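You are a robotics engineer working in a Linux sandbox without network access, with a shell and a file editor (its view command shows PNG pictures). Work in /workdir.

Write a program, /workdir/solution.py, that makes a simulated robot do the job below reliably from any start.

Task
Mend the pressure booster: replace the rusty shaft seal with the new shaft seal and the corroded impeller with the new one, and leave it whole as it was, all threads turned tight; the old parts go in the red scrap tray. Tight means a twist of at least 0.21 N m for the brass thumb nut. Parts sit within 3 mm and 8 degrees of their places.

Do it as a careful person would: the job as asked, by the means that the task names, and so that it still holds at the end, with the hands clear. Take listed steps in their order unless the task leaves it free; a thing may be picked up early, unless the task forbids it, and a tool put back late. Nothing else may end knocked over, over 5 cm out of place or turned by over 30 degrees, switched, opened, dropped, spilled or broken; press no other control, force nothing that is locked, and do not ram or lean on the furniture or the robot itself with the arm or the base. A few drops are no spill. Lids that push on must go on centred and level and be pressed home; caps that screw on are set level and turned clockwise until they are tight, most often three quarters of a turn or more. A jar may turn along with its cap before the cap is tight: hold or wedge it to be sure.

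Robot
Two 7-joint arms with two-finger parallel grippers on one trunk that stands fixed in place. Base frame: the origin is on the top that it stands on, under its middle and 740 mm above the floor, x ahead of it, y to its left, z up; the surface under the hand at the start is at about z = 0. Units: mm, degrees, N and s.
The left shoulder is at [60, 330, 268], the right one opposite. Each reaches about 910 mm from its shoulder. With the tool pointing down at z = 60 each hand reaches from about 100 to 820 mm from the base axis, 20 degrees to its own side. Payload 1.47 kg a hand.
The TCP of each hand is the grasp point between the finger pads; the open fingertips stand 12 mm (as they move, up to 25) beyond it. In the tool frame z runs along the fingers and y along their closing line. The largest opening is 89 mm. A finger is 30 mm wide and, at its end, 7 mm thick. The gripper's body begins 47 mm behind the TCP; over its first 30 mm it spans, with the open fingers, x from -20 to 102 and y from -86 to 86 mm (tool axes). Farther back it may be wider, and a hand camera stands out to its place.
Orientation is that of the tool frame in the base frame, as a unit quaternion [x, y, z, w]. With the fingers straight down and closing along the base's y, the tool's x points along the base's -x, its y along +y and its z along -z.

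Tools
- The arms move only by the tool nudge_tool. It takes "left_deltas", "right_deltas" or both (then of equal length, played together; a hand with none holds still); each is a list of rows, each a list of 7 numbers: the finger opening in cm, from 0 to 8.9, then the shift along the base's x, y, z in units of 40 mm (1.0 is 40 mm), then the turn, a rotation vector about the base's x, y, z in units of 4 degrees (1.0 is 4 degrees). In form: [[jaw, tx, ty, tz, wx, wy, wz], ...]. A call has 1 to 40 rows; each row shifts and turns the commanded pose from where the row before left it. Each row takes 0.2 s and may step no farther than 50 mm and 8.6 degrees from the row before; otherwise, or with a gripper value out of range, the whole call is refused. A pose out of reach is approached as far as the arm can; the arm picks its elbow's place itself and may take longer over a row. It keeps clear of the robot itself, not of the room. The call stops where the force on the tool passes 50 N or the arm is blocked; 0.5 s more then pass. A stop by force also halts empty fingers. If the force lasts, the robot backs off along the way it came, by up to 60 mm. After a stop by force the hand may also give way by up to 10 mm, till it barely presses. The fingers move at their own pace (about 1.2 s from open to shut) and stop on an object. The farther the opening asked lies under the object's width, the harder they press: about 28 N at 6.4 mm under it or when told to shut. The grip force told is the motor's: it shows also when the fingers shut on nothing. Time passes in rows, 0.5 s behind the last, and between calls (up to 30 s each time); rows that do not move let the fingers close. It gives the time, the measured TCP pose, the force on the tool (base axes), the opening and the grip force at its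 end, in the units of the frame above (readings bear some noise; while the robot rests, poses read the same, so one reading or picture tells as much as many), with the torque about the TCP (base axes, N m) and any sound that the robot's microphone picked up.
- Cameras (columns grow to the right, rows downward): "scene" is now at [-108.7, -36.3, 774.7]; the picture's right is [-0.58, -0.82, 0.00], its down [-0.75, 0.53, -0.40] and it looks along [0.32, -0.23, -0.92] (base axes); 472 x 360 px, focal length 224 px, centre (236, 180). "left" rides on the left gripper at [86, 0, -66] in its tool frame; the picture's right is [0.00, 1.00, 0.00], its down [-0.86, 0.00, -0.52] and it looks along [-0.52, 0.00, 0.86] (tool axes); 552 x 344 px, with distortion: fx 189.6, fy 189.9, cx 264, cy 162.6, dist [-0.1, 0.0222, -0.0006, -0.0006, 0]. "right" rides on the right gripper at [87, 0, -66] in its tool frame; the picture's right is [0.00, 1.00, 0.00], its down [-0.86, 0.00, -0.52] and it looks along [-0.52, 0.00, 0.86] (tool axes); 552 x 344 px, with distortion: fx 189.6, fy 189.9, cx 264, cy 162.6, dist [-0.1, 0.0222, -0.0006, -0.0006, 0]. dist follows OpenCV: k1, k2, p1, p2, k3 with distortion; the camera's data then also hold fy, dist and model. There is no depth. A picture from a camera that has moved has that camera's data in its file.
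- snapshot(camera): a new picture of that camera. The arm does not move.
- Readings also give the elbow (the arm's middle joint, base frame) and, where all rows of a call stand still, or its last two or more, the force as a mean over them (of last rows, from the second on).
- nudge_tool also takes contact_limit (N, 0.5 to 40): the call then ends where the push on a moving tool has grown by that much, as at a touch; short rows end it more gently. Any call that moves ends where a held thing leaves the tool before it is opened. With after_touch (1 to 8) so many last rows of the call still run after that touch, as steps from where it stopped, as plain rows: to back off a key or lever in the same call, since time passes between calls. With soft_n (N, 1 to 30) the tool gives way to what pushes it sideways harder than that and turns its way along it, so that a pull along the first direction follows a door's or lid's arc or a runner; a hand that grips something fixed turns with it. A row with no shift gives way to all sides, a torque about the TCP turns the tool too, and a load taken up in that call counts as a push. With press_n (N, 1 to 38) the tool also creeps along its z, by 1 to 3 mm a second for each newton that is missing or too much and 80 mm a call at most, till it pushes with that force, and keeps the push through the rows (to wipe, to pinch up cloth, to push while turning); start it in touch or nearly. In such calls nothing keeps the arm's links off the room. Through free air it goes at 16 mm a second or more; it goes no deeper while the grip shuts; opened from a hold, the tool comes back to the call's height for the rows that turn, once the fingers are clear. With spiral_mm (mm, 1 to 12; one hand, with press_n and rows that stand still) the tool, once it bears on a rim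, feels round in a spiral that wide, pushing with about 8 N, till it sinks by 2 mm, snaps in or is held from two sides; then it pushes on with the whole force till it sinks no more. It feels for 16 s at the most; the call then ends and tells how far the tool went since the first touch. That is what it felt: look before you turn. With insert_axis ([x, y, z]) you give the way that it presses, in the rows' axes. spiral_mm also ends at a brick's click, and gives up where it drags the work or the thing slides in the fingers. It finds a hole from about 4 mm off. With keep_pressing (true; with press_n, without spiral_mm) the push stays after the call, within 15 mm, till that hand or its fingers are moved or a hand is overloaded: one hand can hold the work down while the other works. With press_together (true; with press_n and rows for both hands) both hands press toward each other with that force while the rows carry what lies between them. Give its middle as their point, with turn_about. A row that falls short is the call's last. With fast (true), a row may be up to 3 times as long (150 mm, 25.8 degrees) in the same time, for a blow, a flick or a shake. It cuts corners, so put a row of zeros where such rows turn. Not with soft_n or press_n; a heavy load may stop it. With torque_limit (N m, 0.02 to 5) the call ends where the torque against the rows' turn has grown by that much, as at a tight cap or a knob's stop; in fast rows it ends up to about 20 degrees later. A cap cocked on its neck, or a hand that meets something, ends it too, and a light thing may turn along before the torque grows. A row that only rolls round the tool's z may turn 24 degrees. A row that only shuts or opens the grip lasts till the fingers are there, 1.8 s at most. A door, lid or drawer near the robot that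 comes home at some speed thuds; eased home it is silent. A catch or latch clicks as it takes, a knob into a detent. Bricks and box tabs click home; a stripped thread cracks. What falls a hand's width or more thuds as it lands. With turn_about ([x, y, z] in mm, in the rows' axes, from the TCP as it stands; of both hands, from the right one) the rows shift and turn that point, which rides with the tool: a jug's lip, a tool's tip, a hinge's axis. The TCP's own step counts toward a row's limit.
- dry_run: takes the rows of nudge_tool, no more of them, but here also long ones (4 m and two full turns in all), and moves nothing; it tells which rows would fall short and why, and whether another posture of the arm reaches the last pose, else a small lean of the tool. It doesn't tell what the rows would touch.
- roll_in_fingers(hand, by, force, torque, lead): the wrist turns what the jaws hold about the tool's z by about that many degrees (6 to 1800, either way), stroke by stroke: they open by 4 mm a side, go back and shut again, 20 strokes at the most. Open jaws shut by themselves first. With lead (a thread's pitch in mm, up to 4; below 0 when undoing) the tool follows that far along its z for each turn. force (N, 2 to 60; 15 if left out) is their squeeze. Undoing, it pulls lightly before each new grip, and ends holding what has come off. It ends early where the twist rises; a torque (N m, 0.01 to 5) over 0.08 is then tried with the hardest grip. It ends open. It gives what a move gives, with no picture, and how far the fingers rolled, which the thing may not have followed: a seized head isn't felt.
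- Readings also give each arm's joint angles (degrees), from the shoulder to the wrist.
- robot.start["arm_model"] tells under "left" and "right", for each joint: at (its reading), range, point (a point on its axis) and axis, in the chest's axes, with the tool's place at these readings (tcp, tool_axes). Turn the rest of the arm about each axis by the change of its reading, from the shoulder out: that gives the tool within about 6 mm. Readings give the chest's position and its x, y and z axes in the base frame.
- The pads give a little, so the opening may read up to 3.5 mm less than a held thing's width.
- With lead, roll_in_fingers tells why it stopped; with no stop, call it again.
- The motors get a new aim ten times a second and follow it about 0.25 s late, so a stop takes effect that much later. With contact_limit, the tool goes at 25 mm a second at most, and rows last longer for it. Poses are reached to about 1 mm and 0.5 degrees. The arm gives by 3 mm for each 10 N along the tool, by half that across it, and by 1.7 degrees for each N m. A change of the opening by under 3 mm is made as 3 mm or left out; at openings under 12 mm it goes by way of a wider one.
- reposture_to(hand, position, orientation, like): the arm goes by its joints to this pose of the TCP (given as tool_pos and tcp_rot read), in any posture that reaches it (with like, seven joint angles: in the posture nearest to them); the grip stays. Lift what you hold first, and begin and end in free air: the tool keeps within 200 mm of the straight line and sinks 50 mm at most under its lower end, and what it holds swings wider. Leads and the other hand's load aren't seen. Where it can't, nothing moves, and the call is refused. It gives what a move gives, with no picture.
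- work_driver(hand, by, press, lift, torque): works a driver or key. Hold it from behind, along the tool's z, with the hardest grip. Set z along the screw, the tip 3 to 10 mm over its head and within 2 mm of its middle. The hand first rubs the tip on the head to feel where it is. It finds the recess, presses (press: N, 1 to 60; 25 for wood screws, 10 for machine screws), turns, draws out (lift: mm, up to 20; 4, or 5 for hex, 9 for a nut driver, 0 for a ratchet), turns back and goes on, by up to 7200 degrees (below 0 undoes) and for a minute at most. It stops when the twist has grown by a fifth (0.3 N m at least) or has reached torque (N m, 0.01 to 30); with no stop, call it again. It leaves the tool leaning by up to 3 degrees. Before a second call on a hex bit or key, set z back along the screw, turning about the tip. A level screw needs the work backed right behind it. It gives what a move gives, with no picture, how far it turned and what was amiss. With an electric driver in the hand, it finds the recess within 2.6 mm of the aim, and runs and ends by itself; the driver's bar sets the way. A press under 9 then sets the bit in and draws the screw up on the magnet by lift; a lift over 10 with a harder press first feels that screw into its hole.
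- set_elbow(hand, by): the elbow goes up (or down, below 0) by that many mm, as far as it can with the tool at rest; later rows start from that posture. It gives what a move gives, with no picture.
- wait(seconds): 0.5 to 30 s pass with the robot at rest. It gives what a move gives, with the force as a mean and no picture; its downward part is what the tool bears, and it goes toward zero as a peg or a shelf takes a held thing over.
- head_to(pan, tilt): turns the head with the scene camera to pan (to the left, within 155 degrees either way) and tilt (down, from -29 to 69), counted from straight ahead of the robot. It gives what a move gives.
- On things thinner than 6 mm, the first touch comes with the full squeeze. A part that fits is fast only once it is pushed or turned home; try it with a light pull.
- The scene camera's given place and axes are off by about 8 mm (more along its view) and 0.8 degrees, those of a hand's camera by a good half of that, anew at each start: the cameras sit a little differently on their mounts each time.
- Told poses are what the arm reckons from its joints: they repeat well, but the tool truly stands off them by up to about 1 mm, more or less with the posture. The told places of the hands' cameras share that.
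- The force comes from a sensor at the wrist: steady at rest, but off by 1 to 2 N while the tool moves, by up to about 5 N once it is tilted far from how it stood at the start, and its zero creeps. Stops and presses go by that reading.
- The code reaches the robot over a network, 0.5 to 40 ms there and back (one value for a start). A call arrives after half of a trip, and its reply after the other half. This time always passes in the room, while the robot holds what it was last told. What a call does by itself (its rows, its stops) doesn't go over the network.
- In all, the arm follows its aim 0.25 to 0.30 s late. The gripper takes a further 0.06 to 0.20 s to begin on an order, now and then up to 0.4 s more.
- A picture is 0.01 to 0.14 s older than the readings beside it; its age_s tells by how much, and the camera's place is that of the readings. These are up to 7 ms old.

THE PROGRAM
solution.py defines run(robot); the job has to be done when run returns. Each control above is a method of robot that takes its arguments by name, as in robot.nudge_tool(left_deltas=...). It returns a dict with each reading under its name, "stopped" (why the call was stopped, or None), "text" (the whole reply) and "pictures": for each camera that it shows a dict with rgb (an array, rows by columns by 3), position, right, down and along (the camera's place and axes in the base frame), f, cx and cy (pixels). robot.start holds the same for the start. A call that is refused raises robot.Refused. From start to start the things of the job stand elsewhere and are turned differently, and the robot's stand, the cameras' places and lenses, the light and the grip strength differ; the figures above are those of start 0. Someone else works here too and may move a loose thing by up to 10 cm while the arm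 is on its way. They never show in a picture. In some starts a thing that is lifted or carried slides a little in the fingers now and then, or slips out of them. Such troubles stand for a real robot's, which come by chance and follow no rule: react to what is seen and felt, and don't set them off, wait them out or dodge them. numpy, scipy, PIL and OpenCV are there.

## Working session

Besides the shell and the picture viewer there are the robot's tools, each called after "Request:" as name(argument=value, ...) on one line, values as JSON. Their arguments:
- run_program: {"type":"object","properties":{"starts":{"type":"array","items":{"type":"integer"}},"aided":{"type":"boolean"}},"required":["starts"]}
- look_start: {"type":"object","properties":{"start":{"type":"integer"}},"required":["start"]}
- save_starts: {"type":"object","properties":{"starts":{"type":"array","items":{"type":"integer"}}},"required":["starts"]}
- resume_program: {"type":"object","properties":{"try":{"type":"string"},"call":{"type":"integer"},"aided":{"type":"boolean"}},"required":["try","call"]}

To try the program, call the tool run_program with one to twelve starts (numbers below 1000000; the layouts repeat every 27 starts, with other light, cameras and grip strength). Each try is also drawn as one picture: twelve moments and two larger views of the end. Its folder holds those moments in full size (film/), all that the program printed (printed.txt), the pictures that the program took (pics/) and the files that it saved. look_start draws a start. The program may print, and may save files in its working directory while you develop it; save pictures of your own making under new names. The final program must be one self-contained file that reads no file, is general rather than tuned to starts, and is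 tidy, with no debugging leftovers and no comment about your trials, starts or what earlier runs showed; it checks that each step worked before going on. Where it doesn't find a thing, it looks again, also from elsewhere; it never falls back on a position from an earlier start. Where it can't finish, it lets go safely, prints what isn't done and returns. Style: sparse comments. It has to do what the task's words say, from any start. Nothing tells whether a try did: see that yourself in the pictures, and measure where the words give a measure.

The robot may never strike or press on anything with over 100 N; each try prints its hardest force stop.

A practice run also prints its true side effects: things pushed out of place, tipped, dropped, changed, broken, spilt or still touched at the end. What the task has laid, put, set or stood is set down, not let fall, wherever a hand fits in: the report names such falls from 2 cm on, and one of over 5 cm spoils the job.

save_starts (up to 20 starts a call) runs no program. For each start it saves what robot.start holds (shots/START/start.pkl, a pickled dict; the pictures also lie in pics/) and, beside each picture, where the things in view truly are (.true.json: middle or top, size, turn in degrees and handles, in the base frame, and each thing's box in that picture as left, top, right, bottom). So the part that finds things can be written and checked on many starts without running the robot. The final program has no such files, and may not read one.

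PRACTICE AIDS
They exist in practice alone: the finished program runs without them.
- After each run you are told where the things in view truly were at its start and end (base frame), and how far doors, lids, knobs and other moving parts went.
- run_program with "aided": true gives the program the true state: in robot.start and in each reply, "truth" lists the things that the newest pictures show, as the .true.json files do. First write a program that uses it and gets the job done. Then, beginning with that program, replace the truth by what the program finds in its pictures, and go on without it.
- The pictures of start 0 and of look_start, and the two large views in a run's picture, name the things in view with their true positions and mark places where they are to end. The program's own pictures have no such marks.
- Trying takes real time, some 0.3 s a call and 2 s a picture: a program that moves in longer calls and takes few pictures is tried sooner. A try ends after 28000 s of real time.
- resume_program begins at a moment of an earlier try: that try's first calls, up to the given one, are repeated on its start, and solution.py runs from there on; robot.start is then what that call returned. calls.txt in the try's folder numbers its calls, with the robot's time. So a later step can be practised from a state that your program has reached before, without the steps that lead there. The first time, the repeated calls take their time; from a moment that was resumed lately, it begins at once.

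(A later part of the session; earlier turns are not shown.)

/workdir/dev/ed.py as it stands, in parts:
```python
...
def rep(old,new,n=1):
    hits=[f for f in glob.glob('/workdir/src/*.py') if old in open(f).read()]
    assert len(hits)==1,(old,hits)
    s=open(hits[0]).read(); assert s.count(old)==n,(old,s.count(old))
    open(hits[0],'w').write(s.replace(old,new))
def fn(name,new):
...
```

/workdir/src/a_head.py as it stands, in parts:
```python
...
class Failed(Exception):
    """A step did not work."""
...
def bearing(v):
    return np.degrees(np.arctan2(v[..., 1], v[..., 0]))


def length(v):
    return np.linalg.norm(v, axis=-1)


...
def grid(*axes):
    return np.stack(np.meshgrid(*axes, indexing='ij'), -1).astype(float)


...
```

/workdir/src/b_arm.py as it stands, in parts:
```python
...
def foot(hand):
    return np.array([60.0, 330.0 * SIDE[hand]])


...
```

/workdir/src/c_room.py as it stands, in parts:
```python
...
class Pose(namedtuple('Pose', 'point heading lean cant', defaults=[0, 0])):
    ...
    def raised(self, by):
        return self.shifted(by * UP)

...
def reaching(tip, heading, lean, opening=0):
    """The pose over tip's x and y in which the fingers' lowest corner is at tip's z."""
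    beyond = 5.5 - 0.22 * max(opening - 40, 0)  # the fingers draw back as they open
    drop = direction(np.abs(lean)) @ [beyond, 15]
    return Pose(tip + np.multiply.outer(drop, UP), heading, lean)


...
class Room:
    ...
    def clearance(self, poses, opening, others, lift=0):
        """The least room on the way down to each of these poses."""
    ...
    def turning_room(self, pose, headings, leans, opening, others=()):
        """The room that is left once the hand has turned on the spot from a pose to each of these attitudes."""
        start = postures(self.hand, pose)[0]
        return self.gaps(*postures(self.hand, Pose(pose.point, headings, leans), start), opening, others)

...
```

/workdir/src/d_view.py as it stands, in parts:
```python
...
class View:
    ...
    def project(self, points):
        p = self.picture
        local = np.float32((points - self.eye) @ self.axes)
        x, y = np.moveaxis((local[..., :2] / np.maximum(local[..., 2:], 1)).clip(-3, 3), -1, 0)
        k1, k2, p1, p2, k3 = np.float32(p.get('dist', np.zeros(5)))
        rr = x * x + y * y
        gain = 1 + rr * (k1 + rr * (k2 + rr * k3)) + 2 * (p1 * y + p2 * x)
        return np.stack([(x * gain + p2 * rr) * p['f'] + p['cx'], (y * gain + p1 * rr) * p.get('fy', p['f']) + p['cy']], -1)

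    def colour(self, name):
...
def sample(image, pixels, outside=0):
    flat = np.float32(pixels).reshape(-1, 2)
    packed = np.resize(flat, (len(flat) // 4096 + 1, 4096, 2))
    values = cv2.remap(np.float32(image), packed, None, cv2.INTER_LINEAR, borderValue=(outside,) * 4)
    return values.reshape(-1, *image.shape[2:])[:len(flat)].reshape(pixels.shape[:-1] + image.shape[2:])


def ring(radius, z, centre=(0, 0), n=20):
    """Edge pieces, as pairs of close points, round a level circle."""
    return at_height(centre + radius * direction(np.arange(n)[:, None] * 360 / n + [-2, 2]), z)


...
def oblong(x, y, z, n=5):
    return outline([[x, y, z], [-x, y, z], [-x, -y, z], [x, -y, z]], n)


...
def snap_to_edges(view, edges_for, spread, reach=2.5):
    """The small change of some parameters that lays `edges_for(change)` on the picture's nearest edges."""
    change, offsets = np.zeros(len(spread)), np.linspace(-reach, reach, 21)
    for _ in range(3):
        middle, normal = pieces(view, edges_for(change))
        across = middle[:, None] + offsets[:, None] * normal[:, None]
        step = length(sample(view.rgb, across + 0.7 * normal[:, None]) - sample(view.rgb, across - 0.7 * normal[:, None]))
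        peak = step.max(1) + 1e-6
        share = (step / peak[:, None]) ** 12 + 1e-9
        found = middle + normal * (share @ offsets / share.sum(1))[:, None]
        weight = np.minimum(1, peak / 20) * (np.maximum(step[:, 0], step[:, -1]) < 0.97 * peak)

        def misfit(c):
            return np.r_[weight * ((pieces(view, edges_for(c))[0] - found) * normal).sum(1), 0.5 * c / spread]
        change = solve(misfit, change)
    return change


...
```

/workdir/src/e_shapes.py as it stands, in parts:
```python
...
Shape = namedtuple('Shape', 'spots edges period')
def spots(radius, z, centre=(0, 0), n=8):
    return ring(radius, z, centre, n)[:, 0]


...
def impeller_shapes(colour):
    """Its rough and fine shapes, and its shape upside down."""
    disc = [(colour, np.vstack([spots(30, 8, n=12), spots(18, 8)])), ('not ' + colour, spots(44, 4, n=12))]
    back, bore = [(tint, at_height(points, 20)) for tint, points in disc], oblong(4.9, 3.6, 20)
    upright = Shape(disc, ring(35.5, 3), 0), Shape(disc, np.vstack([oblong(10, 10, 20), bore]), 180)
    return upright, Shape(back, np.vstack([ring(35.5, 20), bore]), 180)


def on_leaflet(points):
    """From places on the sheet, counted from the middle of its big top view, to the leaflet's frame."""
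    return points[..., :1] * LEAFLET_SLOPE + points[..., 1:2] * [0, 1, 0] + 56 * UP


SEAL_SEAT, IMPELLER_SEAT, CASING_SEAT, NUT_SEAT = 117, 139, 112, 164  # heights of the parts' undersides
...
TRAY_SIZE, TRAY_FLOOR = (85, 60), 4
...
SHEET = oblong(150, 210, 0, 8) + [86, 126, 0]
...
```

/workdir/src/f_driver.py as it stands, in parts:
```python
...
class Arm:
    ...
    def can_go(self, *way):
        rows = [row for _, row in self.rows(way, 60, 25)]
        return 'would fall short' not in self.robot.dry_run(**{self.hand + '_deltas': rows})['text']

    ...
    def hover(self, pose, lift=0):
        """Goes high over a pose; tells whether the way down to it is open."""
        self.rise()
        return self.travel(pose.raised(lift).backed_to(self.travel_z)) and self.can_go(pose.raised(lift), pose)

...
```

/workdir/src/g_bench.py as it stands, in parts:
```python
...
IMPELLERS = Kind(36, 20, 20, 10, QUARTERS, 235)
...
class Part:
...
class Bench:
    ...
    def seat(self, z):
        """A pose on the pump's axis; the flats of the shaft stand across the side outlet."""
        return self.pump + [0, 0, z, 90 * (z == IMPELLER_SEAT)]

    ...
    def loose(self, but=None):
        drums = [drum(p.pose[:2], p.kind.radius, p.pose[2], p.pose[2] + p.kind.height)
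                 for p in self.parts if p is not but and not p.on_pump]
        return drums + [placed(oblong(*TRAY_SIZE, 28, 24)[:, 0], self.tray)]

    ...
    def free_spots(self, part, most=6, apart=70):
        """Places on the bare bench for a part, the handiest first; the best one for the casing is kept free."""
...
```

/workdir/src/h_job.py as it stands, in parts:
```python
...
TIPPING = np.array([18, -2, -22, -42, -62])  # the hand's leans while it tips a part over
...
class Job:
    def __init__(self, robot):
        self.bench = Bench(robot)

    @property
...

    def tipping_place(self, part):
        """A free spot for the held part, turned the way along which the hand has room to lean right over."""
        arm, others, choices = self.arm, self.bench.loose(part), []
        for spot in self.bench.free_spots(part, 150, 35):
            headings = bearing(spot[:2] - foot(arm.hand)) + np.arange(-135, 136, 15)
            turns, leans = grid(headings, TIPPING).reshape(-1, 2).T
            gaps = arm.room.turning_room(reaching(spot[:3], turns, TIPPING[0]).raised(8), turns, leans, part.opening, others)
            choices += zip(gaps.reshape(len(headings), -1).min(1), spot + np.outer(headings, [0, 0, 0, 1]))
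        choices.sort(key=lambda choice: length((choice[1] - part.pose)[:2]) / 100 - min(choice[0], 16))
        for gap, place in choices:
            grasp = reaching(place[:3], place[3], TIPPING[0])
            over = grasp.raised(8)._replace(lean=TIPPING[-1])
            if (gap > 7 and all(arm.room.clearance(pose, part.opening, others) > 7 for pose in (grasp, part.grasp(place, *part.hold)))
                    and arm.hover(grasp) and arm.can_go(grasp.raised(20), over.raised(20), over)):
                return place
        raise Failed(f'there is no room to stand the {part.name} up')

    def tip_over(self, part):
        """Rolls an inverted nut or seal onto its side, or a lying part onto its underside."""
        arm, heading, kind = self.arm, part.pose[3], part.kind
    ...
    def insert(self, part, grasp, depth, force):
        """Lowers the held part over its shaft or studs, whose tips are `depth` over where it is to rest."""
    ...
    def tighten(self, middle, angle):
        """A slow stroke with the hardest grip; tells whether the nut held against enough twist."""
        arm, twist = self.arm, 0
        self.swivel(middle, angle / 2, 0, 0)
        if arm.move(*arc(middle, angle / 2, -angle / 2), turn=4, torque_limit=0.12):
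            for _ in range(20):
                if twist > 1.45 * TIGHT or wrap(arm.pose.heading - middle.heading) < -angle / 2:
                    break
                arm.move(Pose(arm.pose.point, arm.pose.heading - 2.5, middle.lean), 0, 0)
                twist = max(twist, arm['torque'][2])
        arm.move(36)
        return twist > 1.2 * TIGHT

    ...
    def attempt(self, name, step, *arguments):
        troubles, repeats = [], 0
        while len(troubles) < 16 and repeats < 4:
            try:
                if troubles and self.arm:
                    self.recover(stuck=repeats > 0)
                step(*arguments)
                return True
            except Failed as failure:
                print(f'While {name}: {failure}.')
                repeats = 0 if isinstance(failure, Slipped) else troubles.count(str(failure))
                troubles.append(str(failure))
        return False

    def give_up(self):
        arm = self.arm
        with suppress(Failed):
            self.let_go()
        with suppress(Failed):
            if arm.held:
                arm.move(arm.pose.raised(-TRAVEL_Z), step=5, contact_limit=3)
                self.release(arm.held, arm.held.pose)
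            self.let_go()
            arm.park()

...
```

```bash
cd /workdir; cat src/e_shapes.py src/g_bench.py
```

```text
# A shape has coloured spots and edges; it looks the same again after `period` degrees, or at any turn with 0.
Shape = namedtuple('Shape', 'spots edges period')


def spots(radius, z, centre=(0, 0), n=8):
    return ring(radius, z, centre, n)[:, 0]


def arch(radius, x):
    """Edge pieces along the upper half of a rim of a nut or seal that lies on its side, its top toward x."""
    return np.roll(ring(radius, x)[:11], 1, -1) + 13.5 * UP


def lying_shape(colour, rims):
    inner = np.vstack([arch(radius - 3, 0.8 * x)[::2, 0] for radius, x in rims])
    return Shape([(colour, inner)], np.vstack([arch(*rim) for rim in rims]), 360)


def impeller_shapes(colour):
    """Its rough and fine shapes, and its shape upside down."""
    disc = [(colour, np.vstack([spots(30, 8, n=12), spots(18, 8)])), ('not ' + colour, spots(44, 4, n=12))]
    back, bore = [(tint, at_height(points, 20)) for tint, points in disc], oblong(4.9, 3.6, 20)
    upright = Shape(disc, ring(35.5, 3), 0), Shape(disc, np.vstack([oblong(10, 10, 20), bore]), 180)
    return upright, Shape(back, np.vstack([ring(35.5, 20), bore]), 180)


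def on_leaflet(points):
    """From places on the sheet, counted from the middle of its big top view, to the leaflet's frame."""
    return points[..., :1] * LEAFLET_SLOPE + points[..., 1:2] * [0, 1, 0] + 56 * UP


SEAL_SEAT, IMPELLER_SEAT, CASING_SEAT, NUT_SEAT = 117, 139, 112, 164  # heights of the parts' undersides
SHAFT_TOP, STUD_TOP, PITCH, THREAD = 157, 180, 1.25, 7.5
TRAY_SIZE, TRAY_FLOOR = (85, 60), 4
NUT = [Shape([('brass', spots(9, 15))], np.vstack([ring(13.3, 15), ring(3.7, 15, n=12)]), 0)]
SEAL = [Shape([('dark', spots(2, 22, n=4)), ('steel', spots(10, 22))], np.vstack([ring(13.7, 22), ring(5.1, 22)]), 0)]
RUSTY_SEAL = [Shape([('rust', spots(10, 22))], SEAL[0].edges, 0)]
SEAL_RIMS = (13.7, -11), (13.7, -6), (12.5, 0), (13.7, 5), (13.7, 11)
LYING_SEAL, LYING_RUSTY_SEAL = lying_shape('steel', SEAL_RIMS), lying_shape('rust', SEAL_RIMS)
LYING_NUT = lying_shape('brass', [(13.3, 5), (13.3, -5), (7.3, -10)])
PIPE = np.vstack([ring(12.5, 80), ring(19.5, 80)])
DOME = [('bluish', np.vstack([spots(16, 80), spots(42, 52, n=12)]))]
BOSSES = np.vstack([ring(r, 52, stud, 10) for stud in STUDS for r in (4.2, 10.5)])
OUTLET = [('bluish', grid([-60, -70], [-6, 6], [36]).reshape(-1, 3))]
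CASING = Shape(DOME, PIPE, 0), Shape(DOME + OUTLET, np.vstack([PIPE, BOSSES]), 360)
TRAY = (Shape([('red', np.vstack([spots(45, 6), spots(70, 16, n=24), spots(90, 16, n=24)]))], ring(0, 0, n=1), 0),
        Shape([('red', oblong(76, 51, 16)[:, 0]), ('not red', oblong(99, 74, 16)[:, 0])], oblong(*TRAY_SIZE, 28), 180))
SHEET = oblong(150, 210, 0, 8) + [86, 126, 0]
LEAFLET = (Shape([('blue', on_leaflet(spots(26, 0))), ('not blue', on_leaflet(spots(62, 0)))], ring(0, 0, n=1), 0),
           Shape([('blue', on_leaflet(np.vstack([spots(26, 0)] + [spots(12, 0, c, 4) for c in ((32, 150), (158, 274), (156, -24))]))),
                  ('not blue', on_leaflet(spots(62, 0)))],
                 on_leaflet(np.vstack([SHEET, oblong(52, 52, 0)])), 360))


def likeness(views, shape, poses, votes=1):
    """Colour and edge match, up to 2, of the shape at each pose: the mean of its `votes` best views."""
    if len(poses) > 2000:
        return np.concatenate([likeness(views, shape, half, votes) for half in np.array_split(poses, 2)])
    edges, scores = placed(shape.edges, poses), []
    patches = [(colour, placed(points, poses)) for colour, points in shape.spots]
    for view in views:
        tint = np.prod([view.read(view.colour(colour), points).mean(-1) for colour, points in patches], 0)
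        scores.append(tint + np.minimum(1, 2 * tint) * agreement(view, edges))
    return np.sort(scores, 0)[-votes:].mean(0)


def search(views, shapes, centre, reach, step, votes=1, tries=4):
    """The best few (score, pose) of a thing within reach of a pose."""
    rough, fine = shapes[0], shapes[-1]
    poses = around(centre * [1, 1, 1, 0], reach, step)
    colour, points = rough.spots[0]
    probes = placed(points[::len(points) // 2], poses)
    poses = poses[sum(view.read(view.colour(colour), probes).max(1) > 0.25 for view in views) >= votes]
    scores, found = likeness(views, rough, poses, votes), []
    while len(poses) and len(found) < tries:
        peak = poses[scores.argmax()]
        near = around(peak, 1.5 * step, step / 2, np.arange(0, fine.period or 1, 3))
        near = around(near[likeness(views, fine, near, votes).argmax()], step / 2, step / 4, (-1, 0, 1))
        fit = likeness(views, fine, near, votes)
        found.append((fit.max(), near[fit.argmax()]))
        far = length(poses - peak) > 25
        poses, scores = poses[far], scores[far]
    return found


def match(views, shape, places):
    """The best (score, pose) of a shape, turned any way, at about one of these places."""
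    votes = min(len(views), 3)
    poses = (places[:, None] + around(0, 0, 1, np.arange(0, shape.period or 1, 10))).reshape(-1, 4)
    poses = around(poses[likeness(views, shape, poses, votes).argmax()], 1.5, 0.5, np.arange(-6, 7, 2))
    fit = likeness(views, shape, poses, 2)
    return fit.max(), poses[fit.argmax()]


def nut_is_inverted(view, pose):
    """Its top is plain; its underside has a collar."""
    return np.median(view.read(view.slope, placed(spots(8, 15, n=24), pose))) > 0.085


def seal_is_inverted(view, pose):
    """Its lower rim is evenly light; its upper one is of steel and mirrors the dark fingers."""
    facing = 13.5 * direction(bearing(view.eye - pose[:3]) + np.arange(-55, 56, 5)) + pose[:2]
    lower, upper = (view.read(view.level.mean(2), at_height(facing, pose[2] + z)) for z in (2, 19))
    return lower.mean() - 2 * lower.std() < upper.mean() - 2 * upper.std()


def sight_pump(view):
    """Roughly where the pump stands in a head picture: a blue dome with brass round it."""
    poses = grid(np.arange(-200, 600, 6), np.arange(-600, 600, 6), [0], [0]).reshape(-1, 4)
    blue = view.read(view.colour('blue'), placed(np.vstack([spots(25, 165), spots(42, 165, n=12)]), poses))
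    brass = view.read(view.colour('brass'), placed(spots(62, 177, n=40), poses))
    scores = blue.mean(1) + 2 * np.minimum(brass.mean(1), 0.2)
    return poses[scores.argmax()] if scores.max() > 0.9 else None


def sight_nuts(view, pump):
    tops = np.vstack([spots(9, NUT_SEAT + 15, stud) for stud in STUDS])
    poses = around(pump, 40, 4, np.arange(0, 120, 4))
    pump = poses[view.read(view.colour('brass'), placed(tops, poses)).mean(1).argmax()]
    for stud in placed(at_height(STUDS, NUT_SEAT), pump):
        for score, pose in search([view], NUT, np.r_[stud, 0], 12, 2, tries=1):
            if score > 1.55:
                yield refined(view, NUT[0], pose)[:3] + 15 * UP


def refined(view, shape, pose):
    dx, dy, turn = snap_to_edges(view, lambda c: placed(shape.edges, pose + [c[0], c[1], 0, c[2]]), [5, 5, 5])
    return pose + [dx, dy, 0, turn]


def calibrate(views, pump):
    """The camera's mount error and the pump's pose, from the three nuts seen from several sides."""
    seen = [(view, top, view.project(top)) for view in views for top in sight_nuts(view, pump)]
    if len(seen) < 8:
        return None
    fits = []
    for turn in bearing(seen[0][1] - pump[:3]) + np.array([0, 120, 240]):
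        guess = np.r_[pump[:3], turn]
        studs = [length(placed(at_height(STUDS, top[2]), guess) - top).argmin() for _, top, _ in seen]

        def misfit(x):
            for view in views:
                view.remount(x[:6])
            tops = placed(at_height(STUDS, NUT_SEAT + 15), guess + [x[6], x[7], 0, x[8]])
            off = [view.project(tops[stud]) - pixel for (view, _, pixel), stud in zip(seen, studs)]
            return np.r_[np.ravel(off), 0.3 * x[:6] / [4, 4, 6, 0.5, 0.5, 0.5]]
        x = solve(misfit, np.zeros(9))
        fits.append((np.abs(misfit(x)).mean(), x[:6], guess + [x[6], x[7], 0, x[8]]))
    error, mount, pump = min(fits, key=lambda fit: fit[0])
    for view in views:
        view.remount(mount)
    return (mount, pump) if error < 0.6 else None


def bareness(views, cells):
    """For each cell of the bench, the share of views that show it plain and grey."""
    plain = seen = 0
    for view in views:
        open_sight = np.ones(view.slope.shape)
        open_sight[185:, 150:380] = open_sight[260:] = 0  # the hand itself
        counts = (view.read(open_sight, cells) > 0.9) & (length(cells - view.eye) < 1.6 * view.eye[2])
        smooth = (cv2.GaussianBlur(view.slope, (0, 0), 1.5) < 0.024) & (length(view.tint) < 0.16)
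        plain, seen = plain + counts * view.read(smooth & (view.rgb.mean(2) > 40), cells), seen + counts
    return ndimage.median_filter(plain / np.maximum(seen, 1), 5), seen


# ---- What is where ----

# width: across the grip; tips: height of the fingertips over the underside; grips: the hand's headings on it
Kind = namedtuple('Kind', 'radius height width tips grips carried_at is_inverted', defaults=[None])
TURNS, QUARTERS = np.arange(0, 360, 10), np.arange(0, 360, 90)
LEANS = (0, 10, 18, 25, 32, 40, -10, -20, -30, -40, -50)
NUTS = Kind(14, 15, 26, 2, TURNS, 240, nut_is_inverted)
SEALS = Kind(14, 22, 27, 5, TURNS, 230, seal_is_inverted)
IMPELLERS = Kind(36, 20, 20, 10, QUARTERS, 235)
CAPSIZED_IMPELLERS = Kind(36, 20, 71, 6, TURNS, 235)
CASINGS = Kind(75, 80, 38, 57, np.arange(18, 360, 36), 282)
LOOKOUTS = ([(170, -130, 0), (230, -130, -170), (310, 100, 0), (300, 400, 20), (200, 540, 20), (30, 560, 100)],
            [(120, -250, -90), (330, -100, -60), (130, 0, -10), (-20, 130, -150), (260, 280, -30), (-130, 420, 170)])


class Part:
    def __init__(self, name, kind, shapes, lying_shape, least, pose=None):
        self.name, self.upright_kind, self.shapes, self.lying_shape, self.pose = name, kind, shapes, lying_shape, pose
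        self.lost = self.strayed = self.lying = False
        self.least = least  # the likeness from which it counts as seen
        self.hold = None  # the hand's heading relative to the part, and its lean

    @property
    def kind(self):
        return CAPSIZED_IMPELLERS if self.lying and self.upright_kind is IMPELLERS else self.upright_kind

    @property
    def on_side(self):
        return self.lying and self.kind is not CAPSIZED_IMPELLERS

    @property
    def on_pump(self):
        return self.pose[2] >= CASING_SEAT

    @property
    def opening(self):
        return self.kind.width + 13

    @property
    def grips(self):
        return TURNS[np.abs(wrap(TURNS, 90)) < 25] if self.on_side else self.kind.grips

    def is_at(self, pose):
        return length((self.pose - pose)[:2]) < 4 and self.on_pump

    def grasp(self, pose, turn, lean):
        return reaching(pose[:3] + self.kind.tips * UP, pose[3] + turn, lean, self.kind.width)


def lift_from(pose):
    """How far a part has to go straight up from a pose to be free."""
    return STUD_TOP + 15 - pose[2] if pose[2] >= CASING_SEAT else 30 * (pose[2] == TRAY_FLOOR)


def within(places, pose, half_size):
    return (np.abs(turned(places[..., :2] - pose[:2], -pose[3])) < half_size).all(-1)


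def best(found, least):
    score, pose = max(found, key=lambda f: f[0], default=(0, None))
    return pose if score > least else None


class Bench:
    def __init__(self, robot):
        self.robot, self.arm, self.parts = robot, None, []

    def head_views(self):
        yield View(self.robot.start['pictures']['scene'])
        for pan in (0, 90, -90):
            self.robot.head_to(pan=pan, tilt=69)
            yield View(self.robot.snapshot(camera='scene')['pictures']['scene'])

    def look_from(self, places):
        arm, views = self.arm, []
        arm.rise()
        for x, y, heading in places:
            pose = Pose(np.array([x, y, TRAVEL_Z]), heading)
            if arm.room.clearance(pose, 40, [])[0] > 10 and arm.travel(pose):
                views.append(arm.look())
        return views

    def look_closely(self, part, place):
        """Views of a place from three sides, from as low as there is room however the part lies."""
        arm, others, views = self.arm, self.obstacles(part, place), []
        headings = bearing(place[:2] - foot(arm.hand)) + np.arange(-130, 140, 20)
        heading, lean, height = grid(headings, LEANS, 2 * part.kind.radius + np.array([32, 80, 140])).reshape(-1, 3).T
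        poses = reaching(place[:3], heading, lean).backed_to(place[2] + height)
        cost = np.where(arm.room.clearance(poses, 40, others) > 8, height / 2 + np.abs(lean), np.inf)
        cost += 300 * arm.room.hides(place[:3] + part.kind.height * UP, poses, others)
        for _ in range(8):
            i = cost.argmin()
            pose = poses.take(i)
            if len(views) < 3 and np.isfinite(cost[i]) and arm.hover(pose):
                arm.descend(pose)
                views.append(arm.look())
            cost += np.maximum(0, 110 - np.abs(wrap(heading - pose.heading)))
            cost[i] = np.inf
        return views

    def look_round(self):
        for lookouts in LOOKOUTS:
            yield self.look_from(np.array(lookouts) * [1, SIDE[self.arm.hand], SIDE[self.arm.hand]])

    def find_pump(self):
        pump = next((p for p in map(sight_pump, self.head_views()) if p is not None), None)
        if pump is None:
            raise Failed('the pump was not found')
        if not self.arm:
            self.arm, self.idle = (Arm(self.robot, h) for h in sorted(SIDE, key=lambda h: length(foot(h) - pump[:2])))
        arm, views = self.arm, []
        self.idle.park()
        arm.move(40)
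        for turns in ((-135, -45, 45, 135), (100, 0, -100)):
            for turn in turns:
                heading = bearing(pump[:2] - foot(arm.hand)) + turn
                aside, z = (0, TRAVEL_Z) if abs(turn) > 90 else (-20, 265)
                if arm.swing_to(Pose(at_height(pump[:2] + aside * direction(heading), z), heading, 0)):
                    views.append(arm.look())
            fit = calibrate(views, pump)
            if fit:
                arm.mount, self.pump = fit
                arm.room = Room(arm.hand, self.pump, balls(self.idle.hand, self.idle['joint angles'][None], 89))
                return views
        raise Failed("the pump's nuts were not made out")

    def survey(self):
        views = self.find_pump()
        self.studs = [np.r_[stud, 0] for stud in placed(at_height(STUDS, NUT_SEAT), self.pump)]
        self.nuts = [Part('nut', NUTS, NUT, LYING_NUT, 1.55, stud) for stud in self.studs]
        self.casing = Part('casing', CASINGS, CASING, None, 1.45, self.seat(CASING_SEAT))
        self.old_impeller = Part('corroded impeller', IMPELLERS, *impeller_shapes('green'), 1.1, self.seat(IMPELLER_SEAT))
        self.old_seal = Part('rusty seal', SEALS, RUSTY_SEAL, LYING_RUSTY_SEAL, 1.3, self.seat(SEAL_SEAT))
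        self.new_impeller = Part('new impeller', IMPELLERS, *impeller_shapes('brass'), 1.1)
        self.new_seal = Part('new seal', SEALS, SEAL, LYING_SEAL, 1.5)
        self.parts = [*self.nuts, self.casing, self.old_impeller, self.old_seal, self.new_impeller, self.new_seal]
        for more in self.look_round():
            views += more
            if self.see_tray(views) and all(self.see(part, views, self.pump, 500) for part in self.parts[-2:]):
                break
        else:
            raise Failed('the scrap tray and the new parts were not all found')
        self.find_leaflet(views)
        self.map_clutter(views)

    def find_leaflet(self, views):
        leaflet = best(search(views, LEAFLET, self.pump, 500, 8), 1.1)
        if leaflet is None:
            leaflet = best(search(list(self.head_views()), LEAFLET, self.pump, 500, 8), 1.0)
        if leaflet is not None:
            sheet = on_leaflet(block((-64, -86, 0), (265, 338, 0)))
            for clouds in (self.arm.room.fixed, self.arm.room.tall):
                clouds.append(placed(np.vstack([sheet, block((-32, -86, 0), (165, 338, 0))]), leaflet))

    def map_clutter(self, views):
        self.cells = self.pump[:3] + grid(np.arange(-500, 500, 5), np.arange(-650, 650, 5), [3])[:, :, 0]
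        share, seen = bareness(views, self.cells)
        self.bare = share >= 0.5
        blobs = ndimage.label((share < 0.3) & (seen > 1))[0]
        known = blobs[self.distance(self.arm.room.fixed + self.loose()) < 15]
        clutter = self.cells[(blobs > 0) & ~np.isin(blobs, known)]
        self.arm.room.fixed += [at_height(clutter, z) for z in (15, 42)]

    def seat(self, z):
        """A pose on the pump's axis; the flats of the shaft stand across the side outlet."""
        return self.pump + [0, 0, z, 90 * (z == IMPELLER_SEAT)]

    def correct(self, stud, off):
        """Shifts a stud to where it was felt, and the pump by this stud's share."""
        stud[:2] += off
        for pose in [part.pose for part in self.parts if part.is_at(self.pump)] + [self.pump]:
            pose[:2] += off / len(STUDS)

    def in_tray(self, pose):
        return within(pose, self.tray, TRAY_SIZE)

    def loose(self, but=None):
        drums = [drum(p.pose[:2], p.kind.radius, p.pose[2], p.pose[2] + p.kind.height)
                 for p in self.parts if p is not but and not p.on_pump]
        return drums + [placed(oblong(*TRAY_SIZE, 28, 24)[:, 0], self.tray)]

    def obstacles(self, part, place):
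        """The other loose things, and what is on the pump unless the place is one of the pump's own."""
        clouds = self.loose(part)
        if place[2] < CASING_SEAT or min(length((place - own)[:2]) for own in [self.pump, *self.studs]) > 5:
            clouds.append(drum(self.pump[:2], 5, SEAL_SEAT, SHAFT_TOP))
            for other in (p for p in self.parts if p is not part and p.on_pump):
                top = other.pose[2] + other.kind.height
                sizes = [(12, top), (50, top - 36)] if other.kind is CASINGS else [(other.kind.radius - 3, top - 4)]
                clouds += [drum(other.pose[:2], radius, other.pose[2], z) for radius, z in sizes]
        return clouds

    def distance(self, clouds):
        points = np.vstack(clouds)
        tree = cKDTree(np.unique(points[points[:, 2] < 400, :2].round(), axis=0))
        return np.minimum(tree.query(self.cells[..., :2], distance_upper_bound=200)[0], 200)

    def ways_out(self, part):
        """The short shifts along which a part gets farthest from all that stands round it, the best first."""
        points, ways = np.vstack(self.arm.room.fixed + self.loose(part)), at_height(45 * direction(TURNS[::2]), 0)
        gaps = cKDTree(points[points[:, 2] < 60]).query(part.pose[:3] + np.multiply.outer([0.2, 0.5, 1], ways))[0]
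        return ways[np.argsort(-gaps.prod(0))[:8]]

    def free_spots(self, part, most=6, apart=70):
        """Places on the bare bench for a part, the handiest first; the best one for the casing is kept free."""
        xy, others, room = self.cells[..., :2], self.loose(part), self.arm.room
        if part is not self.casing and self.casing.on_pump and self.old_impeller.on_pump:
            others += [drum(spot[:2], CASINGS.radius, 0, CASINGS.height) for spot in self.free_spots(self.casing, 1)]
        gap = np.minimum(5 * ndimage.distance_transform_edt(self.bare), self.distance(room.fixed + others))
        gap, reach, margin = gap - part.kind.radius, length(xy - foot(room.hand)), room.inside(SET_DOWN_ZONE, xy)
        merit = np.minimum(gap, 50) + np.minimum(margin, 110) / 3 - length(xy - self.pump[:2]) / 10
        merit[(gap < 12) | (reach < 215) | (reach > 620) | (margin < part.kind.radius / 1.5)] = -np.inf
        found, turns = [], TURNS[::3]
        while len(found) < most and np.isfinite(merit.max()):
            spot = np.r_[xy.reshape(-1, 2)[merit.argmax()], 0, 0]
            handy = (room.clearance(part.grasp(spot, turns, 0 * turns), part.opening, others) > 14).sum() > 2
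            if handy:
                found.append(spot)
            merit[length(xy - spot[:2]) < (apart if handy else 20)] = -np.inf
        return found

    def tray_spots(self, part):
        x, y = (32, 8) if part.upright_kind is IMPELLERS else (48, 23)
        places = [np.r_[p, 0] for p in placed(grid([-x, x], [0, -y, y], [TRAY_FLOOR]).reshape(-1, 3), self.tray)]
        others = [p for p in self.parts if p is not part and self.in_tray(p.pose)]
        return [s for s in places if all(length((s - p.pose)[:2]) > p.kind.radius + 30 for p in others)]

    def see_tray(self, views):
        pose = best(search(views, TRAY, self.pump, 600, 12), 1.4)
        if pose is not None:
            self.tray = pose
        return pose is not None

    def find_tray(self):
        if not any(map(self.see_tray, chain([[self.arm.look()]], self.look_round()))):
            raise Failed('the scrap tray was not found')

    def vacant(self, part, places):
        """Whether no other part is known to be there."""
        others = [p for p in self.parts if p is not part and p.pose is not None and not p.is_at(self.pump)]
        return np.all([length((places - p.pose)[..., :3]) > min(p.kind.radius + 8, 50) for p in others], 0)

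    def sightings(self, part, views, centre, reach, tries=4):
        step = 2.5 if reach < 200 or part.kind.radius < 20 else 5
        found = search(views, part.shapes, centre, reach, step, min(len(views), 2), tries)
        return [(score, pose) for score, pose in found if self.vacant(part, pose)]

    def see(self, part, views, centre, reach):
        """Updates the part's pose from these views; tells whether it was there."""
        found = self.sightings(part, views, centre, reach)
        pose = best([(score + 0.4 * (length((pose - centre)[:2]) < 4), pose) for score, pose in found], part.least)
        if pose is not None:
            part.pose = refined(views[0], part.shapes[-1], pose) if len(views) == 1 else pose
        return pose is not None

    def resting_places(self, part):
        """Where a lost part may lie: the middle and the reach of each level."""
        levels = [(self.pump, 600), (self.seat(SEAL_SEAT - 2), 72), (self.casing.pose + [0, 0, 52, 0], 52)]
        if part.kind is NUTS:
            return levels + [(stud + [0, 0, THREAD, 0], 3) for stud in self.studs]
        return levels + [(self.seat(z), 3) for z in range(SEAL_SEAT + 2, STUD_TOP + 2, 4)]

    def examine(self, part, place):
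        """Looks closely whether and how the part lies near a place."""
        views, places = self.look_closely(part, place), []
        if len(views) < 2:
            return False
        for centre, reach in self.resting_places(part):
            near = around(np.r_[place[:2], centre[2], 0], 16, 2)
            places.append(near[(length((near - centre)[:, :2]) < 1.45 * reach) & (abs(centre[2] - place[2]) < 15)])
        places = np.vstack(places)
        places[:, 2] = np.max([places[:, 2], TRAY_FLOOR * self.in_tray(places), 10 * within(places, self.pump, 80)], 0)
        places = places[self.vacant(part, places)]
        fits = [match(views, shape, places) for shape in (part.shapes[-1], part.lying_shape) if shape]
        pose = best(fits, min(part.least, 1.3))
        if pose is not None:
            part.pose, part.lying, part.lost, part.strayed = pose, pose is not fits[0][1], False, True
        return not part.lost

    def seek(self, part):
        """Looks for a part all round the place where it was last, then over the whole bench."""
        headings = bearing(part.pose[:2] - foot(self.arm.hand)) + np.array([-120, -40, 40, 120])
        views = self.look_from(at_height(part.pose[:2] - 20 * direction(headings), headings))
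        ruled_out = np.vstack(self.arm.room.fixed)
        ruled_out = ruled_out[(ruled_out[:, 2] < 55) & ~within(ruled_out, self.pump, 90)] * [1, 1, 0]
        for more in chain([[]], self.look_round()):
            views += more
            found = [f for level in self.resting_places(part) if views for f in self.sightings(part, views, *level, 12)]
            for _ in range(3):
                place = best([f for f in found if length(ruled_out - f[1][:3]).min() > 9], 0.7)
                if place is None:
                    break
                if self.examine(part, place):
                    return
                ruled_out = np.vstack([ruled_out, place[:3]])
        raise Failed(f'the {part.name} was not found')
```

```bash
cd /workdir; cat build.sh; cat dev/ed.py; cat dev/debug.py; cat dev/twist.py; cat dev/resume.py; awk 'length>120{print FILENAME": "FNR": "length}' src/*.py
```

```text
#!/bin/sh
cd /workdir; cat src/*.py > solution.py; [ "$1" = final ] || cat dev/debug.py >> solution.py; python3 -c "exec(open('solution.py').read())"
import glob
def rep(old,new,n=1):
    hits=[f for f in glob.glob('/workdir/src/*.py') if old in open(f).read()]
    assert len(hits)==1,(old,hits)
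    s=open(hits[0]).read(); assert s.count(old)==n,(old,s.count(old))
    open(hits[0],'w').write(s.replace(old,new))
def fn(name,new):
    "replace a function or method by name"
    import re
    for f in glob.glob('/workdir/src/*.py'):
        s=open(f).read(); m=re.search(r'^( *)def '+name+r'\(',s,re.M)
        if not m: continue
        ind=len(m.group(1)); lines=s[m.start():].split('\n'); k=1
        while k<len(lines) and (not lines[k].strip() or len(lines[k])-len(lines[k].lstrip())>ind): k+=1
        while not lines[k-1].strip(): k-=1
        old='\n'.join(lines[:k]); rest=s[m.start()+len(old):]
        open(f,'w').write(s[:m.start()]+new.strip('\n')+(rest if new else rest.lstrip('\n'))); return
    raise KeyError(name)


# ======== dev only ========
import json as _json, sys as _sys, time as _time, traceback as _tb
def _log(*a):
    with open('log.txt','a') as f: f.write(' '.join(str(np.round(x,1).tolist()) if isinstance(x,(np.ndarray,np.floating,float)) else str(x) for x in a)+'\n')
_print=print
def print(*a):
    _print(*a); _log('PRINT',*a); j=_sys._getframe(1).f_locals.get('self')
    if isinstance(j,Job): _log('STATE',_json.dumps([p.pose is not None and p.pose.round(1).tolist() for p in j.bench.parts]))
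class _Spy:
    def __init__(s,r): s._r=r; s.start=r.start; s.Refused=r.Refused; s.n=0; s.T=set(); s.job=None
    def __getattr__(s,name):
        f=getattr(s._r,name)
        def call(**kw):
            fr=_sys._getframe(1); st=[]; part=None
            while fr and fr.f_code.co_name!='run':
                if not fr.f_code.co_name.startswith(('<','_')): st.append(fr.f_code.co_name)
                for k in ('part','nut'):
                    if isinstance(fr.f_locals.get(k),Part) and part is None: part=fr.f_locals[k]
                fr=fr.f_back
            where='.'.join(st[::-1]); s.n+=1
            try: r=f(**kw)
            except s.Refused as e: _log(s.n,where,name,'REFUSED',e); raise
            h=kw.get('hand') or ('left' if 'left_deltas' in kw else 'right' if 'right_deltas' in kw else None)
            extra=[l[:230] for l in r['text'].split('\n') if not l.startswith(('t:','left_','right_','chest','head','left joints allow','right joints allow','stops so'))]
            if name=='dry_run':
                if 'would fall short' in r['text']: _log(s.n,where,'DRY',extra)
            elif h: _log(s.n,where,r['t'],r[h+'_tool_pos'],'F',r[h+'_force'],'Tz',r[h+'_torque'][2].__format__('.2f'),'gap',r[h+'_finger_gap'],'N%.0f'%r[h+'_gripper_force'],'q7',round(r[h+'_joint angles'][6]),*extra,*([r[h+'_joint angles']] if 'leant' in r['text'] or 'blocked' in r['text'] else []))
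            if name=='snapshot':
                arm=s.job.arm if s.job else None
                _log(s.n,where,'SNAP')
                with open('snaps.jsonl','a') as fo: fo.write(_json.dumps(dict(n=s.n,where=where,cam=kw['camera'],part=part and part.name,pose=part and part.pose,hold=part and part.hold,hand=arm and list(arm.pose),mount=arm and arm.mount,truth=[{k:v for k,v in t.items() if k!='box'} for t in r.get('truth',[])]),default=lambda x:np.asarray(x).tolist())+'\n')
            if name!='dry_run':
                now={' '.join(str(t.get(k)) for k in ('name','centre','yaw','tilt')).replace('.0','') for t in r.get('truth',[]) if 'centre' in t}
                for l in sorted(now-s.T): _log('        #',l)
                s.T|=now
            return r
        return call
def _trace(obj,name,show):
    f=getattr(obj,name) if obj else globals()[name]
    def _g(*a,**k):
        r=f(*a,**k); _log('    >',name,*show(r,*a)); return r
    setattr(obj,name,_g) if obj else globals().__setitem__(name,_g)
_trace(None,'search',lambda r,v,sh,c,reach,*a:[len(v),reach]+[x for s,p in sorted(r,key=lambda f:-f[0])[:2] for x in ('%.2f'%s,p)])
_trace(None,'calibrate',lambda r,*a:list(r) if r else [None])
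_trace(Bench,'seek',lambda r,j,p,*a:[p.name,p.pose,p.lying])
_trace(Bench,'see',lambda r,j,p,*a:[p.name,r,p.pose])
_trace(Job,'slide',lambda r,j,p,*a:[p.name,*r])
_trace(Job,'approach',lambda r,j,p,*a:[p.name,r,p.hold and (int(p.hold[0]),p.hold[1])])
_trace(Bench,'free_spots',lambda r,j,p,*a:[p.name,*[x[:2] for x in r]])
_trace(Job,'reach_stud',lambda r,*a:[*r[0],r[1]])
_trace(Job,'feel_nut',lambda r,*a:[r])
_trace(Job,'tipping_place',lambda r,*a:[r])
_trace(Job,'holds_inverted',lambda r,*a:[r])
_trace(None,'match',lambda r,v,sh,*a:[len(v),sh.period,'%.2f'%r[0],r[1]])
_run=run
def run(robot):
    spy=_Spy(robot); init=Job.__init__
    def _i(j,r): init(j,r); spy.job=j
    Job.__init__=_i; t=_time.time()
    try: _run(spy)
    except Exception: _log(_tb.format_exc()); raise
    _log('real',_time.time()-t,'cpu',_time.process_time())
import glob,re,sys,numpy as np
out=[]
for f in sorted(sum((glob.glob(f'/workdir/runs/{g}/log.txt') for g in sys.argv[1:]),[])):
    rows=[]
    for l in open(f):
        if '> reach_stud' in l: stud=np.array(eval(re.search(r'\[.*?\]',l)[0])); lean=l.split(']')[1].split()[1]
        m=re.match(r'\d+ (\S+) \S+ (\[.*?\]) F (\[.*?\]) Tz (\S+) gap (\S+) N(\d+)',l)
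        if not m: continue
        if 'tighten' in m[1]: rows.append((np.array(eval(m[2])),np.array(eval(m[3])),float(m[4]),int(m[6])))
        elif rows:
            z=rows[-1]; T=[(t-z[2]-((stud-p)[0]*(F-z[1])[1]-(stud-p)[1]*(F-z[1])[0])/1000,t,n) for p,F,t,n in rows]
            out.append((max(T)[0],max(T)[1],z[2],max(T)[2],lean,len(rows),f.split('/')[3])); rows=[]
out.sort(); print(len(out))
for o in out[:8]+out[len(out)//2:len(out)//2+1]+out[-3:]: print('%.2f %.2f zero %.2f N%d lean %s n%d %s'%o)
"resume.py RUN call 'code' : solution.py that goes on from that call; code sets things up (j,b), may call go(step index)"
import sys,re,pickle,base64,zlib,json; sys.path.insert(0,'/workdir/dev')
from replay import *
run,call,code=sys.argv[1],int(sys.argv[2]),sys.argv[3]
j=replay(run); b=j.bench; L=open(f'/workdir/runs/{run}/log.txt').read().split('\n')
mount=[s for s in snaps(run) if s['mount']][-1]['mount']
n0=len(Room(b.arm.hand,b.pump,(np.zeros((1,len(hand_balls(9))+sum(map(len,LINK_BALLS.values())),3)),np.ones(99)*9)).fixed)
names={'new impeller':b.new_impeller,'new shaft seal':b.new_seal,'rusty shaft seal':b.old_seal,'corroded impeller':b.old_impeller,'casing':b.casing}
k=0; state=None
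for l in L:
    m=re.match(r'(\d+) ',l)
    if m and int(m[1])>call: break
    if '> feel_nut' in l and k<3: b.correct(b.studs[k],np.array(eval(l.split('feel_nut')[1]))); k+=1
    if m and 'unscrew.set_down.release' in l: b.nuts[k-1].pose=np.r_[eval(re.search(r'\[.*?\]',l)[0])[:2],0,0]
    m=re.match(r'\s+# (.*?) (\[.*?\]) (\S+)',l)
    if m:
        for n,p in names.items():
            if m[1].endswith(n):
                c=np.array(eval(m[2]),float); z=c[2]-p.kind.height/2
                if z<50: p.pose=np.r_[c[:2],4*b.in_tray(c),float(m[3])]
                else: p.pose=b.seat(SEAL_SEAT if p.kind is SEALS else IMPELLER_SEAT if p.kind is IMPELLERS else CASING_SEAT)
    if l.startswith('STATE'): state=json.loads(l[6:])
poses=state or [p.pose.tolist() for p in b.parts]; print(np.array(poses))
S=dict(hand=b.arm.hand,pump=b.pump.tolist(),mount=mount,tray=b.tray.tolist(),bare=b.bare.tolist(),studs=np.array(b.studs).tolist(),extra=[c.round().astype(int).tolist() for c in b.arm.room.fixed[n0:]],poses=poses,cell=b.cells[0,0].tolist())
blob=base64.b64encode(zlib.compress(json.dumps(S).encode())).decode()
open('/workdir/solution.py','w').write(src()+open('/workdir/dev/debug.py').read()+f'''
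import base64,zlib
def run(robot):
    S=_json.loads(zlib.decompress(base64.b64decode("{blob}")))
    spy=_Spy(robot); j=spy.job=Job(spy); b=j.bench; A=np.array
    b.arm,b.idle=(Arm(spy,h) for h in sorted(SIDE,key=lambda h:h!=S['hand'])); arm=b.arm
    b.pump,arm.mount,b.tray,b.bare=A(S['pump']),A(S['mount']),A(S['tray']),A(S['bare'])
    arm.room=Room(arm.hand,b.pump,balls(b.idle.hand,b.idle['joint angles'][None],89))
    arm.room.fixed+=[A(c,float).reshape(-1,3) for c in S['extra']]; arm.room.tall+=[A(c,float) for c in S['extra'][:-2]]
    b.cells=A(S['cell'])+grid(np.arange(0,1000,5),np.arange(0,1300,5),[0])[:,:,0]
    P=dict(find_pump=list,look_round=lambda:[[]],see_tray=lambda *a:1,see=lambda *a:1,find_leaflet=len,map_clutter=len)
    b.__dict__.update(P); b.survey()
    for k in P: del b.__dict__[k]
    b.studs=list(A(S['studs']))
    for p,q in zip(b.parts,S['poses']): p.pose=A(q)
    def go(first,last=99):
        for name,*step in list(j.steps())[first:last]:
            if not j.attempt(name,*step): return print('Not done',name)
        print('done')
    try: exec({code!r},{{**globals(),**locals()}})
    except Exception: _log(_tb.format_exc()); raise
''')
src/d_view.py: 35: 124
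src/d_view.py: 96: 122
src/e_shapes.py: 50: 134
src/g_bench.py: 132: 122
src/h_job.py: 180: 125
src/h_job.py: 186: 134
```

```bash
cd /workdir; cat > /tmp/e.py <<'EOF'
import sys; sys.path.insert(0,'dev')
from ed import *
rep("""        arm, twist = self.arm, 0
""","""        arm, twist, zero = self.arm, 0, self.arm['torque'][2]
""")
rep("twist = max(twist, arm['torque'][2])","twist = max(twist, arm['torque'][2] - zero)")
rep("""        self.bench = Bench(robot)
""","""        self.bench, self.mishaps = Bench(robot), (Failed, robot.Refused)
""")
rep("except Failed as failure:","except self.mishaps as failure:")
rep("with suppress(Failed):","with suppress(*self.mishaps):",2)
rep("ring(0, 0, n=1)","NO_EDGES",2)
rep("TRAY_SIZE, TRAY_FLOOR = (85, 60), 4\n","TRAY_SIZE, TRAY_FLOOR = (85, 60), 4\nNO_EDGES = np.zeros((1, 2, 3))\n")
rep("""LEAFLET = (Shape([('blue', on_leaflet(spots(26, 0))), ('not blue', on_leaflet(spots(62, 0)))], NO_EDGES, 0),
           Shape([('blue', on_leaflet(np.vstack([spots(26, 0)] + [spots(12, 0, c, 4) for c in ((32, 150), (158, 274), (156, -24))]))),
                  ('not blue', on_leaflet(spots(62, 0)))],
                 on_leaflet(np.vstack([SHEET, oblong(52, 52, 0)])), 360))
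""","""DRAWINGS = np.vstack([spots(26, 0)] + [spots(12, 0, centre, 4) for centre in ((32, 150), (158, 274), (156, -24))])
PAPER = 'not blue', on_leaflet(spots(62, 0))
LEAFLET = (Shape([('blue', on_leaflet(spots(26, 0))), PAPER], NO_EDGES, 0),
           Shape([('blue', on_leaflet(DRAWINGS)), PAPER], on_leaflet(np.vstack([SHEET, oblong(52, 52, 0)])), 360))
""")
rep("""# width: across the grip; tips: height of the fingertips over the underside; grips: the hand's headings on it
""","""# width: across the grip; tips: height of the fingertips over the underside; grips: the hand's headings on it;
# carried_at: the hand's height on the way; is_inverted: tells from a view whether the held part is upside down
""")
rep("""        return np.stack([(x * gain + p2 * rr) * p['f'] + p['cx'], (y * gain + p1 * rr) * p.get('fy', p['f']) + p['cy']], -1)
""","""        x, y = x * gain + p2 * rr, y * gain + p1 * rr
        return np.stack([x * p['f'] + p['cx'], y * p.get('fy', p['f']) + p['cy']], -1)
""")
rep("""        across = middle[:, None] + offsets[:, None] * normal[:, None]
        step = length(sample(view.rgb, across + 0.7 * normal[:, None]) - sample(view.rgb, across - 0.7 * normal[:, None]))
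""","""        across, half = middle[:, None] + offsets[:, None] * normal[:, None], 0.7 * normal[:, None]
        step = length(sample(view.rgb, across + half) - sample(view.rgb, across - half))
""")
rep("""        self.old_impeller = Part('corroded impeller', IMPELLERS, *impeller_shapes('green'), 1.1, self.seat(IMPELLER_SEAT))
""","""        self.old_impeller = Part('old impeller', IMPELLERS, *impeller_shapes('green'), 1.1, self.seat(IMPELLER_SEAT))
""")
fn('tipping_place','''
    def tipping_place(self, part):
        """A free spot for the held part, turned the way along which the hand has room to lean right over."""
        arm, others, choices = self.arm, self.bench.loose(part), []
        for spot in self.bench.free_spots(part, 150, 35):
            headings = bearing(spot[:2] - foot(arm.hand)) + np.arange(-135, 136, 15)
            turns, leans = grid(headings, TIPPING).reshape(-1, 2).T
            lifted = reaching(spot[:3], turns, TIPPING[0]).raised(8)
            gaps = arm.room.turning_room(lifted, turns, leans, part.opening, others)
            choices += zip(gaps.reshape(len(headings), -1).min(1), spot + np.outer(headings, [0, 0, 0, 1]))
        choices.sort(key=lambda choice: length((choice[1] - part.pose)[:2]) / 100 - min(choice[0], 16))
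        for place in (place for gap, place in choices if gap > 7):
            grasp = reaching(place[:3], place[3], TIPPING[0])
            over = grasp.raised(8)._replace(lean=TIPPING[-1])
            gaps = [arm.room.clearance(pose, part.opening, others) for pose in (grasp, part.grasp(place, *part.hold))]
            if min(gaps) > 7 and arm.hover(grasp) and arm.can_go(grasp.raised(20), over.raised(20), over):
                return place
        raise Failed(f'there is no room to stand the {part.name} up')
''')
EOF
python3 /tmp/e.py; ./build.sh; awk 'length>120{print FILENAME": "FNR": "length}' src/*.py; grep -n -E "PRINT|STATE" runs/040_start167/log.txt | cut -c1-200 | head; grep -n -B3 -m1 PRINT runs/040_start167/log.txt | cut -c1-200
```

```text
388:PRINT While fitting the new impeller: the new impeller slipped out of the fingers.
389:STATE [[308.6, 174.7, 0.0, 10.0], [183.6, 19.7, 0.0, 350.0], [298.6, 89.7, 0.0, 30.0], [223.6, 504.7, 0.0, 100.0], [242.9, -181.7, 4.0, 110.0], [160.1, -173.7, 4.0, 60.0], [252.6, 231.1, 0.0, 0.0]
448:PRINT While fitting the new impeller: the fingers met something at the new impeller.
449:STATE [[308.6, 174.7, 0.0, 10.0], [183.6, 19.7, 0.0, 350.0], [298.6, 89.7, 0.0, 30.0], [223.6, 504.7, 0.0, 100.0], [242.9, -181.7, 4.0, 110.0], [160.1, -173.7, 4.0, 60.0], [249.7, 215.2, 0.0, 140.
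506:PRINT While fitting the new impeller: the new impeller is not where it was.
507:STATE [[308.6, 174.7, 0.0, 10.0], [183.6, 19.7, 0.0, 350.0], [298.6, 89.7, 0.0, 30.0], [223.6, 504.7, 0.0, 100.0], [242.9, -181.7, 4.0, 110.0], [160.1, -173.7, 4.0, 60.0], [252.7, 214.0, 0.0, 140.
564:PRINT While fitting the new impeller: the fingers met something at the new impeller.
565:STATE [[308.6, 174.7, 0.0, 10.0], [183.6, 19.7, 0.0, 350.0], [298.6, 89.7, 0.0, 30.0], [223.6, 504.7, 0.0, 100.0], [242.9, -181.7, 4.0, 110.0], [160.1, -173.7, 4.0, 60.0], [250.8, 213.9, 0.0, 139.
624:PRINT While fitting the new impeller: the fingers met something at the new impeller.
625:STATE [[308.6, 174.7, 0.0, 10.0], [183.6, 19.7, 0.0, 350.0], [298.6, 89.7, 0.0, 30.0], [223.6, 504.7, 0.0, 100.0], [242.9, -181.7, 4.0, 110.0], [160.1, -173.7, 4.0, 60.0], [256.0, 219.1, 0.0, 141.
385-        # new impeller [309, 335, 226] -9 0
386-245 attempt.fit.carry.hover.travel.swing_to 575.4 [254.7, 228.7, 256.4] F [0.3, 0.2, 0.2] Tz 0.01 gap 14.7 N0 q7 -15 heard: thud stopped (left hand): the held thing left the tool; the commanded po
387-        # new impeller [252, 220, 17] -43 12
388:PRINT While fitting the new impeller: the new impeller slipped out of the fingers.
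```

```bash
cd /workdir; python3 dev/resume.py 040_start167 246 "n=b.new_impeller; n.lost=True; j.recover(False); go(8,9)"; sed -n 240,248p runs/040_start167/calls.txt | cut -c1-200; ./lg 040_start167 243 249 200
```

```text
240 567.5 s nudge_tool
241 569.0 s nudge_tool
242 570.5 s nudge_tool
243 571.7 s nudge_tool
244 573.9 s nudge_tool
245 575.4 s reposture_to
246 576.5 s nudge_tool
247 581.6 s nudge_tool
248 584.5 s reposture_to
243 fetch.pick 571.7 [278.6 340.6 45.5] F [-0.2 -0.1 -1.3] Tz -0.01 gap 20.0 N19
 # new impeller [275 341 18] -9 0
244 pick.rise 573.9 [313.3 334.7 253.2] F [-0.2 0.0 -1.5] Tz 0.00 gap 20.0 N19
 # new impeller [309 335 226] -9 0
245 hover.travel.swing_to 575.4 [254.7 228.7 256.4] F [0.3 0.2 0.2] Tz 0.01 gap 14.7 N0 heard: thud stopped (left hand): the held thing left the tool
 # new impeller [252 220 17] -43 12
PRINT While fitting the new impeller: the new impeller slipped out of the fingers.
246 recover.let_go 576.5 [255.4 229.7 256.7] F [0.0 -0.1 0.1] Tz 0.01 gap 35.6 N0
247 let_go.rise 581.6 [268.3 215.0 368.6] F [-0.1 -0.1 0.0] Tz -0.01 gap 35.6 N0
248 look_from.travel.swing_to 584.5 [269.3 241.8 368.6] F [0.1 -0.1 0.1] Tz 0.00 gap 35.6 N0
249 seek.look_from.look SNAPTraceback (most recent call last):
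  File "/workdir/dev/resume.py", line 5, in <module>
    j=replay(run); b=j.bench; L=open(f'/workdir/runs/{run}/log.txt').read().split('\n')
  File "/workdir/dev/replay.py", line 13, in replay
    j=Job(None); b=j.bench
  File "<string>", line 1010, in __init__
AttributeError: 'NoneType' object has no attribute 'Refused'
```

```bash
cd /workdir; sed -i 's/Job(None)/Job(type("R",(),{"Refused":KeyError}))/' dev/*.py; python3 dev/resume.py 040_start167 246 "n=b.new_impeller; n.lost=True; j.recover(False); go(8,9)"
```

```text
[[ 309.  175.    0.   10.]
 [ 184.   20.    0.  350.]
 [ 299.   90.    0.   30.]
 [ 224.  505.    0.  100.]
 [ 243. -182.    4.  110.]
 [ 160. -174.    4.   60.]
 [ 253.  231.    0.    0.]
 [ 148.  180.  117.   -0.]]
```

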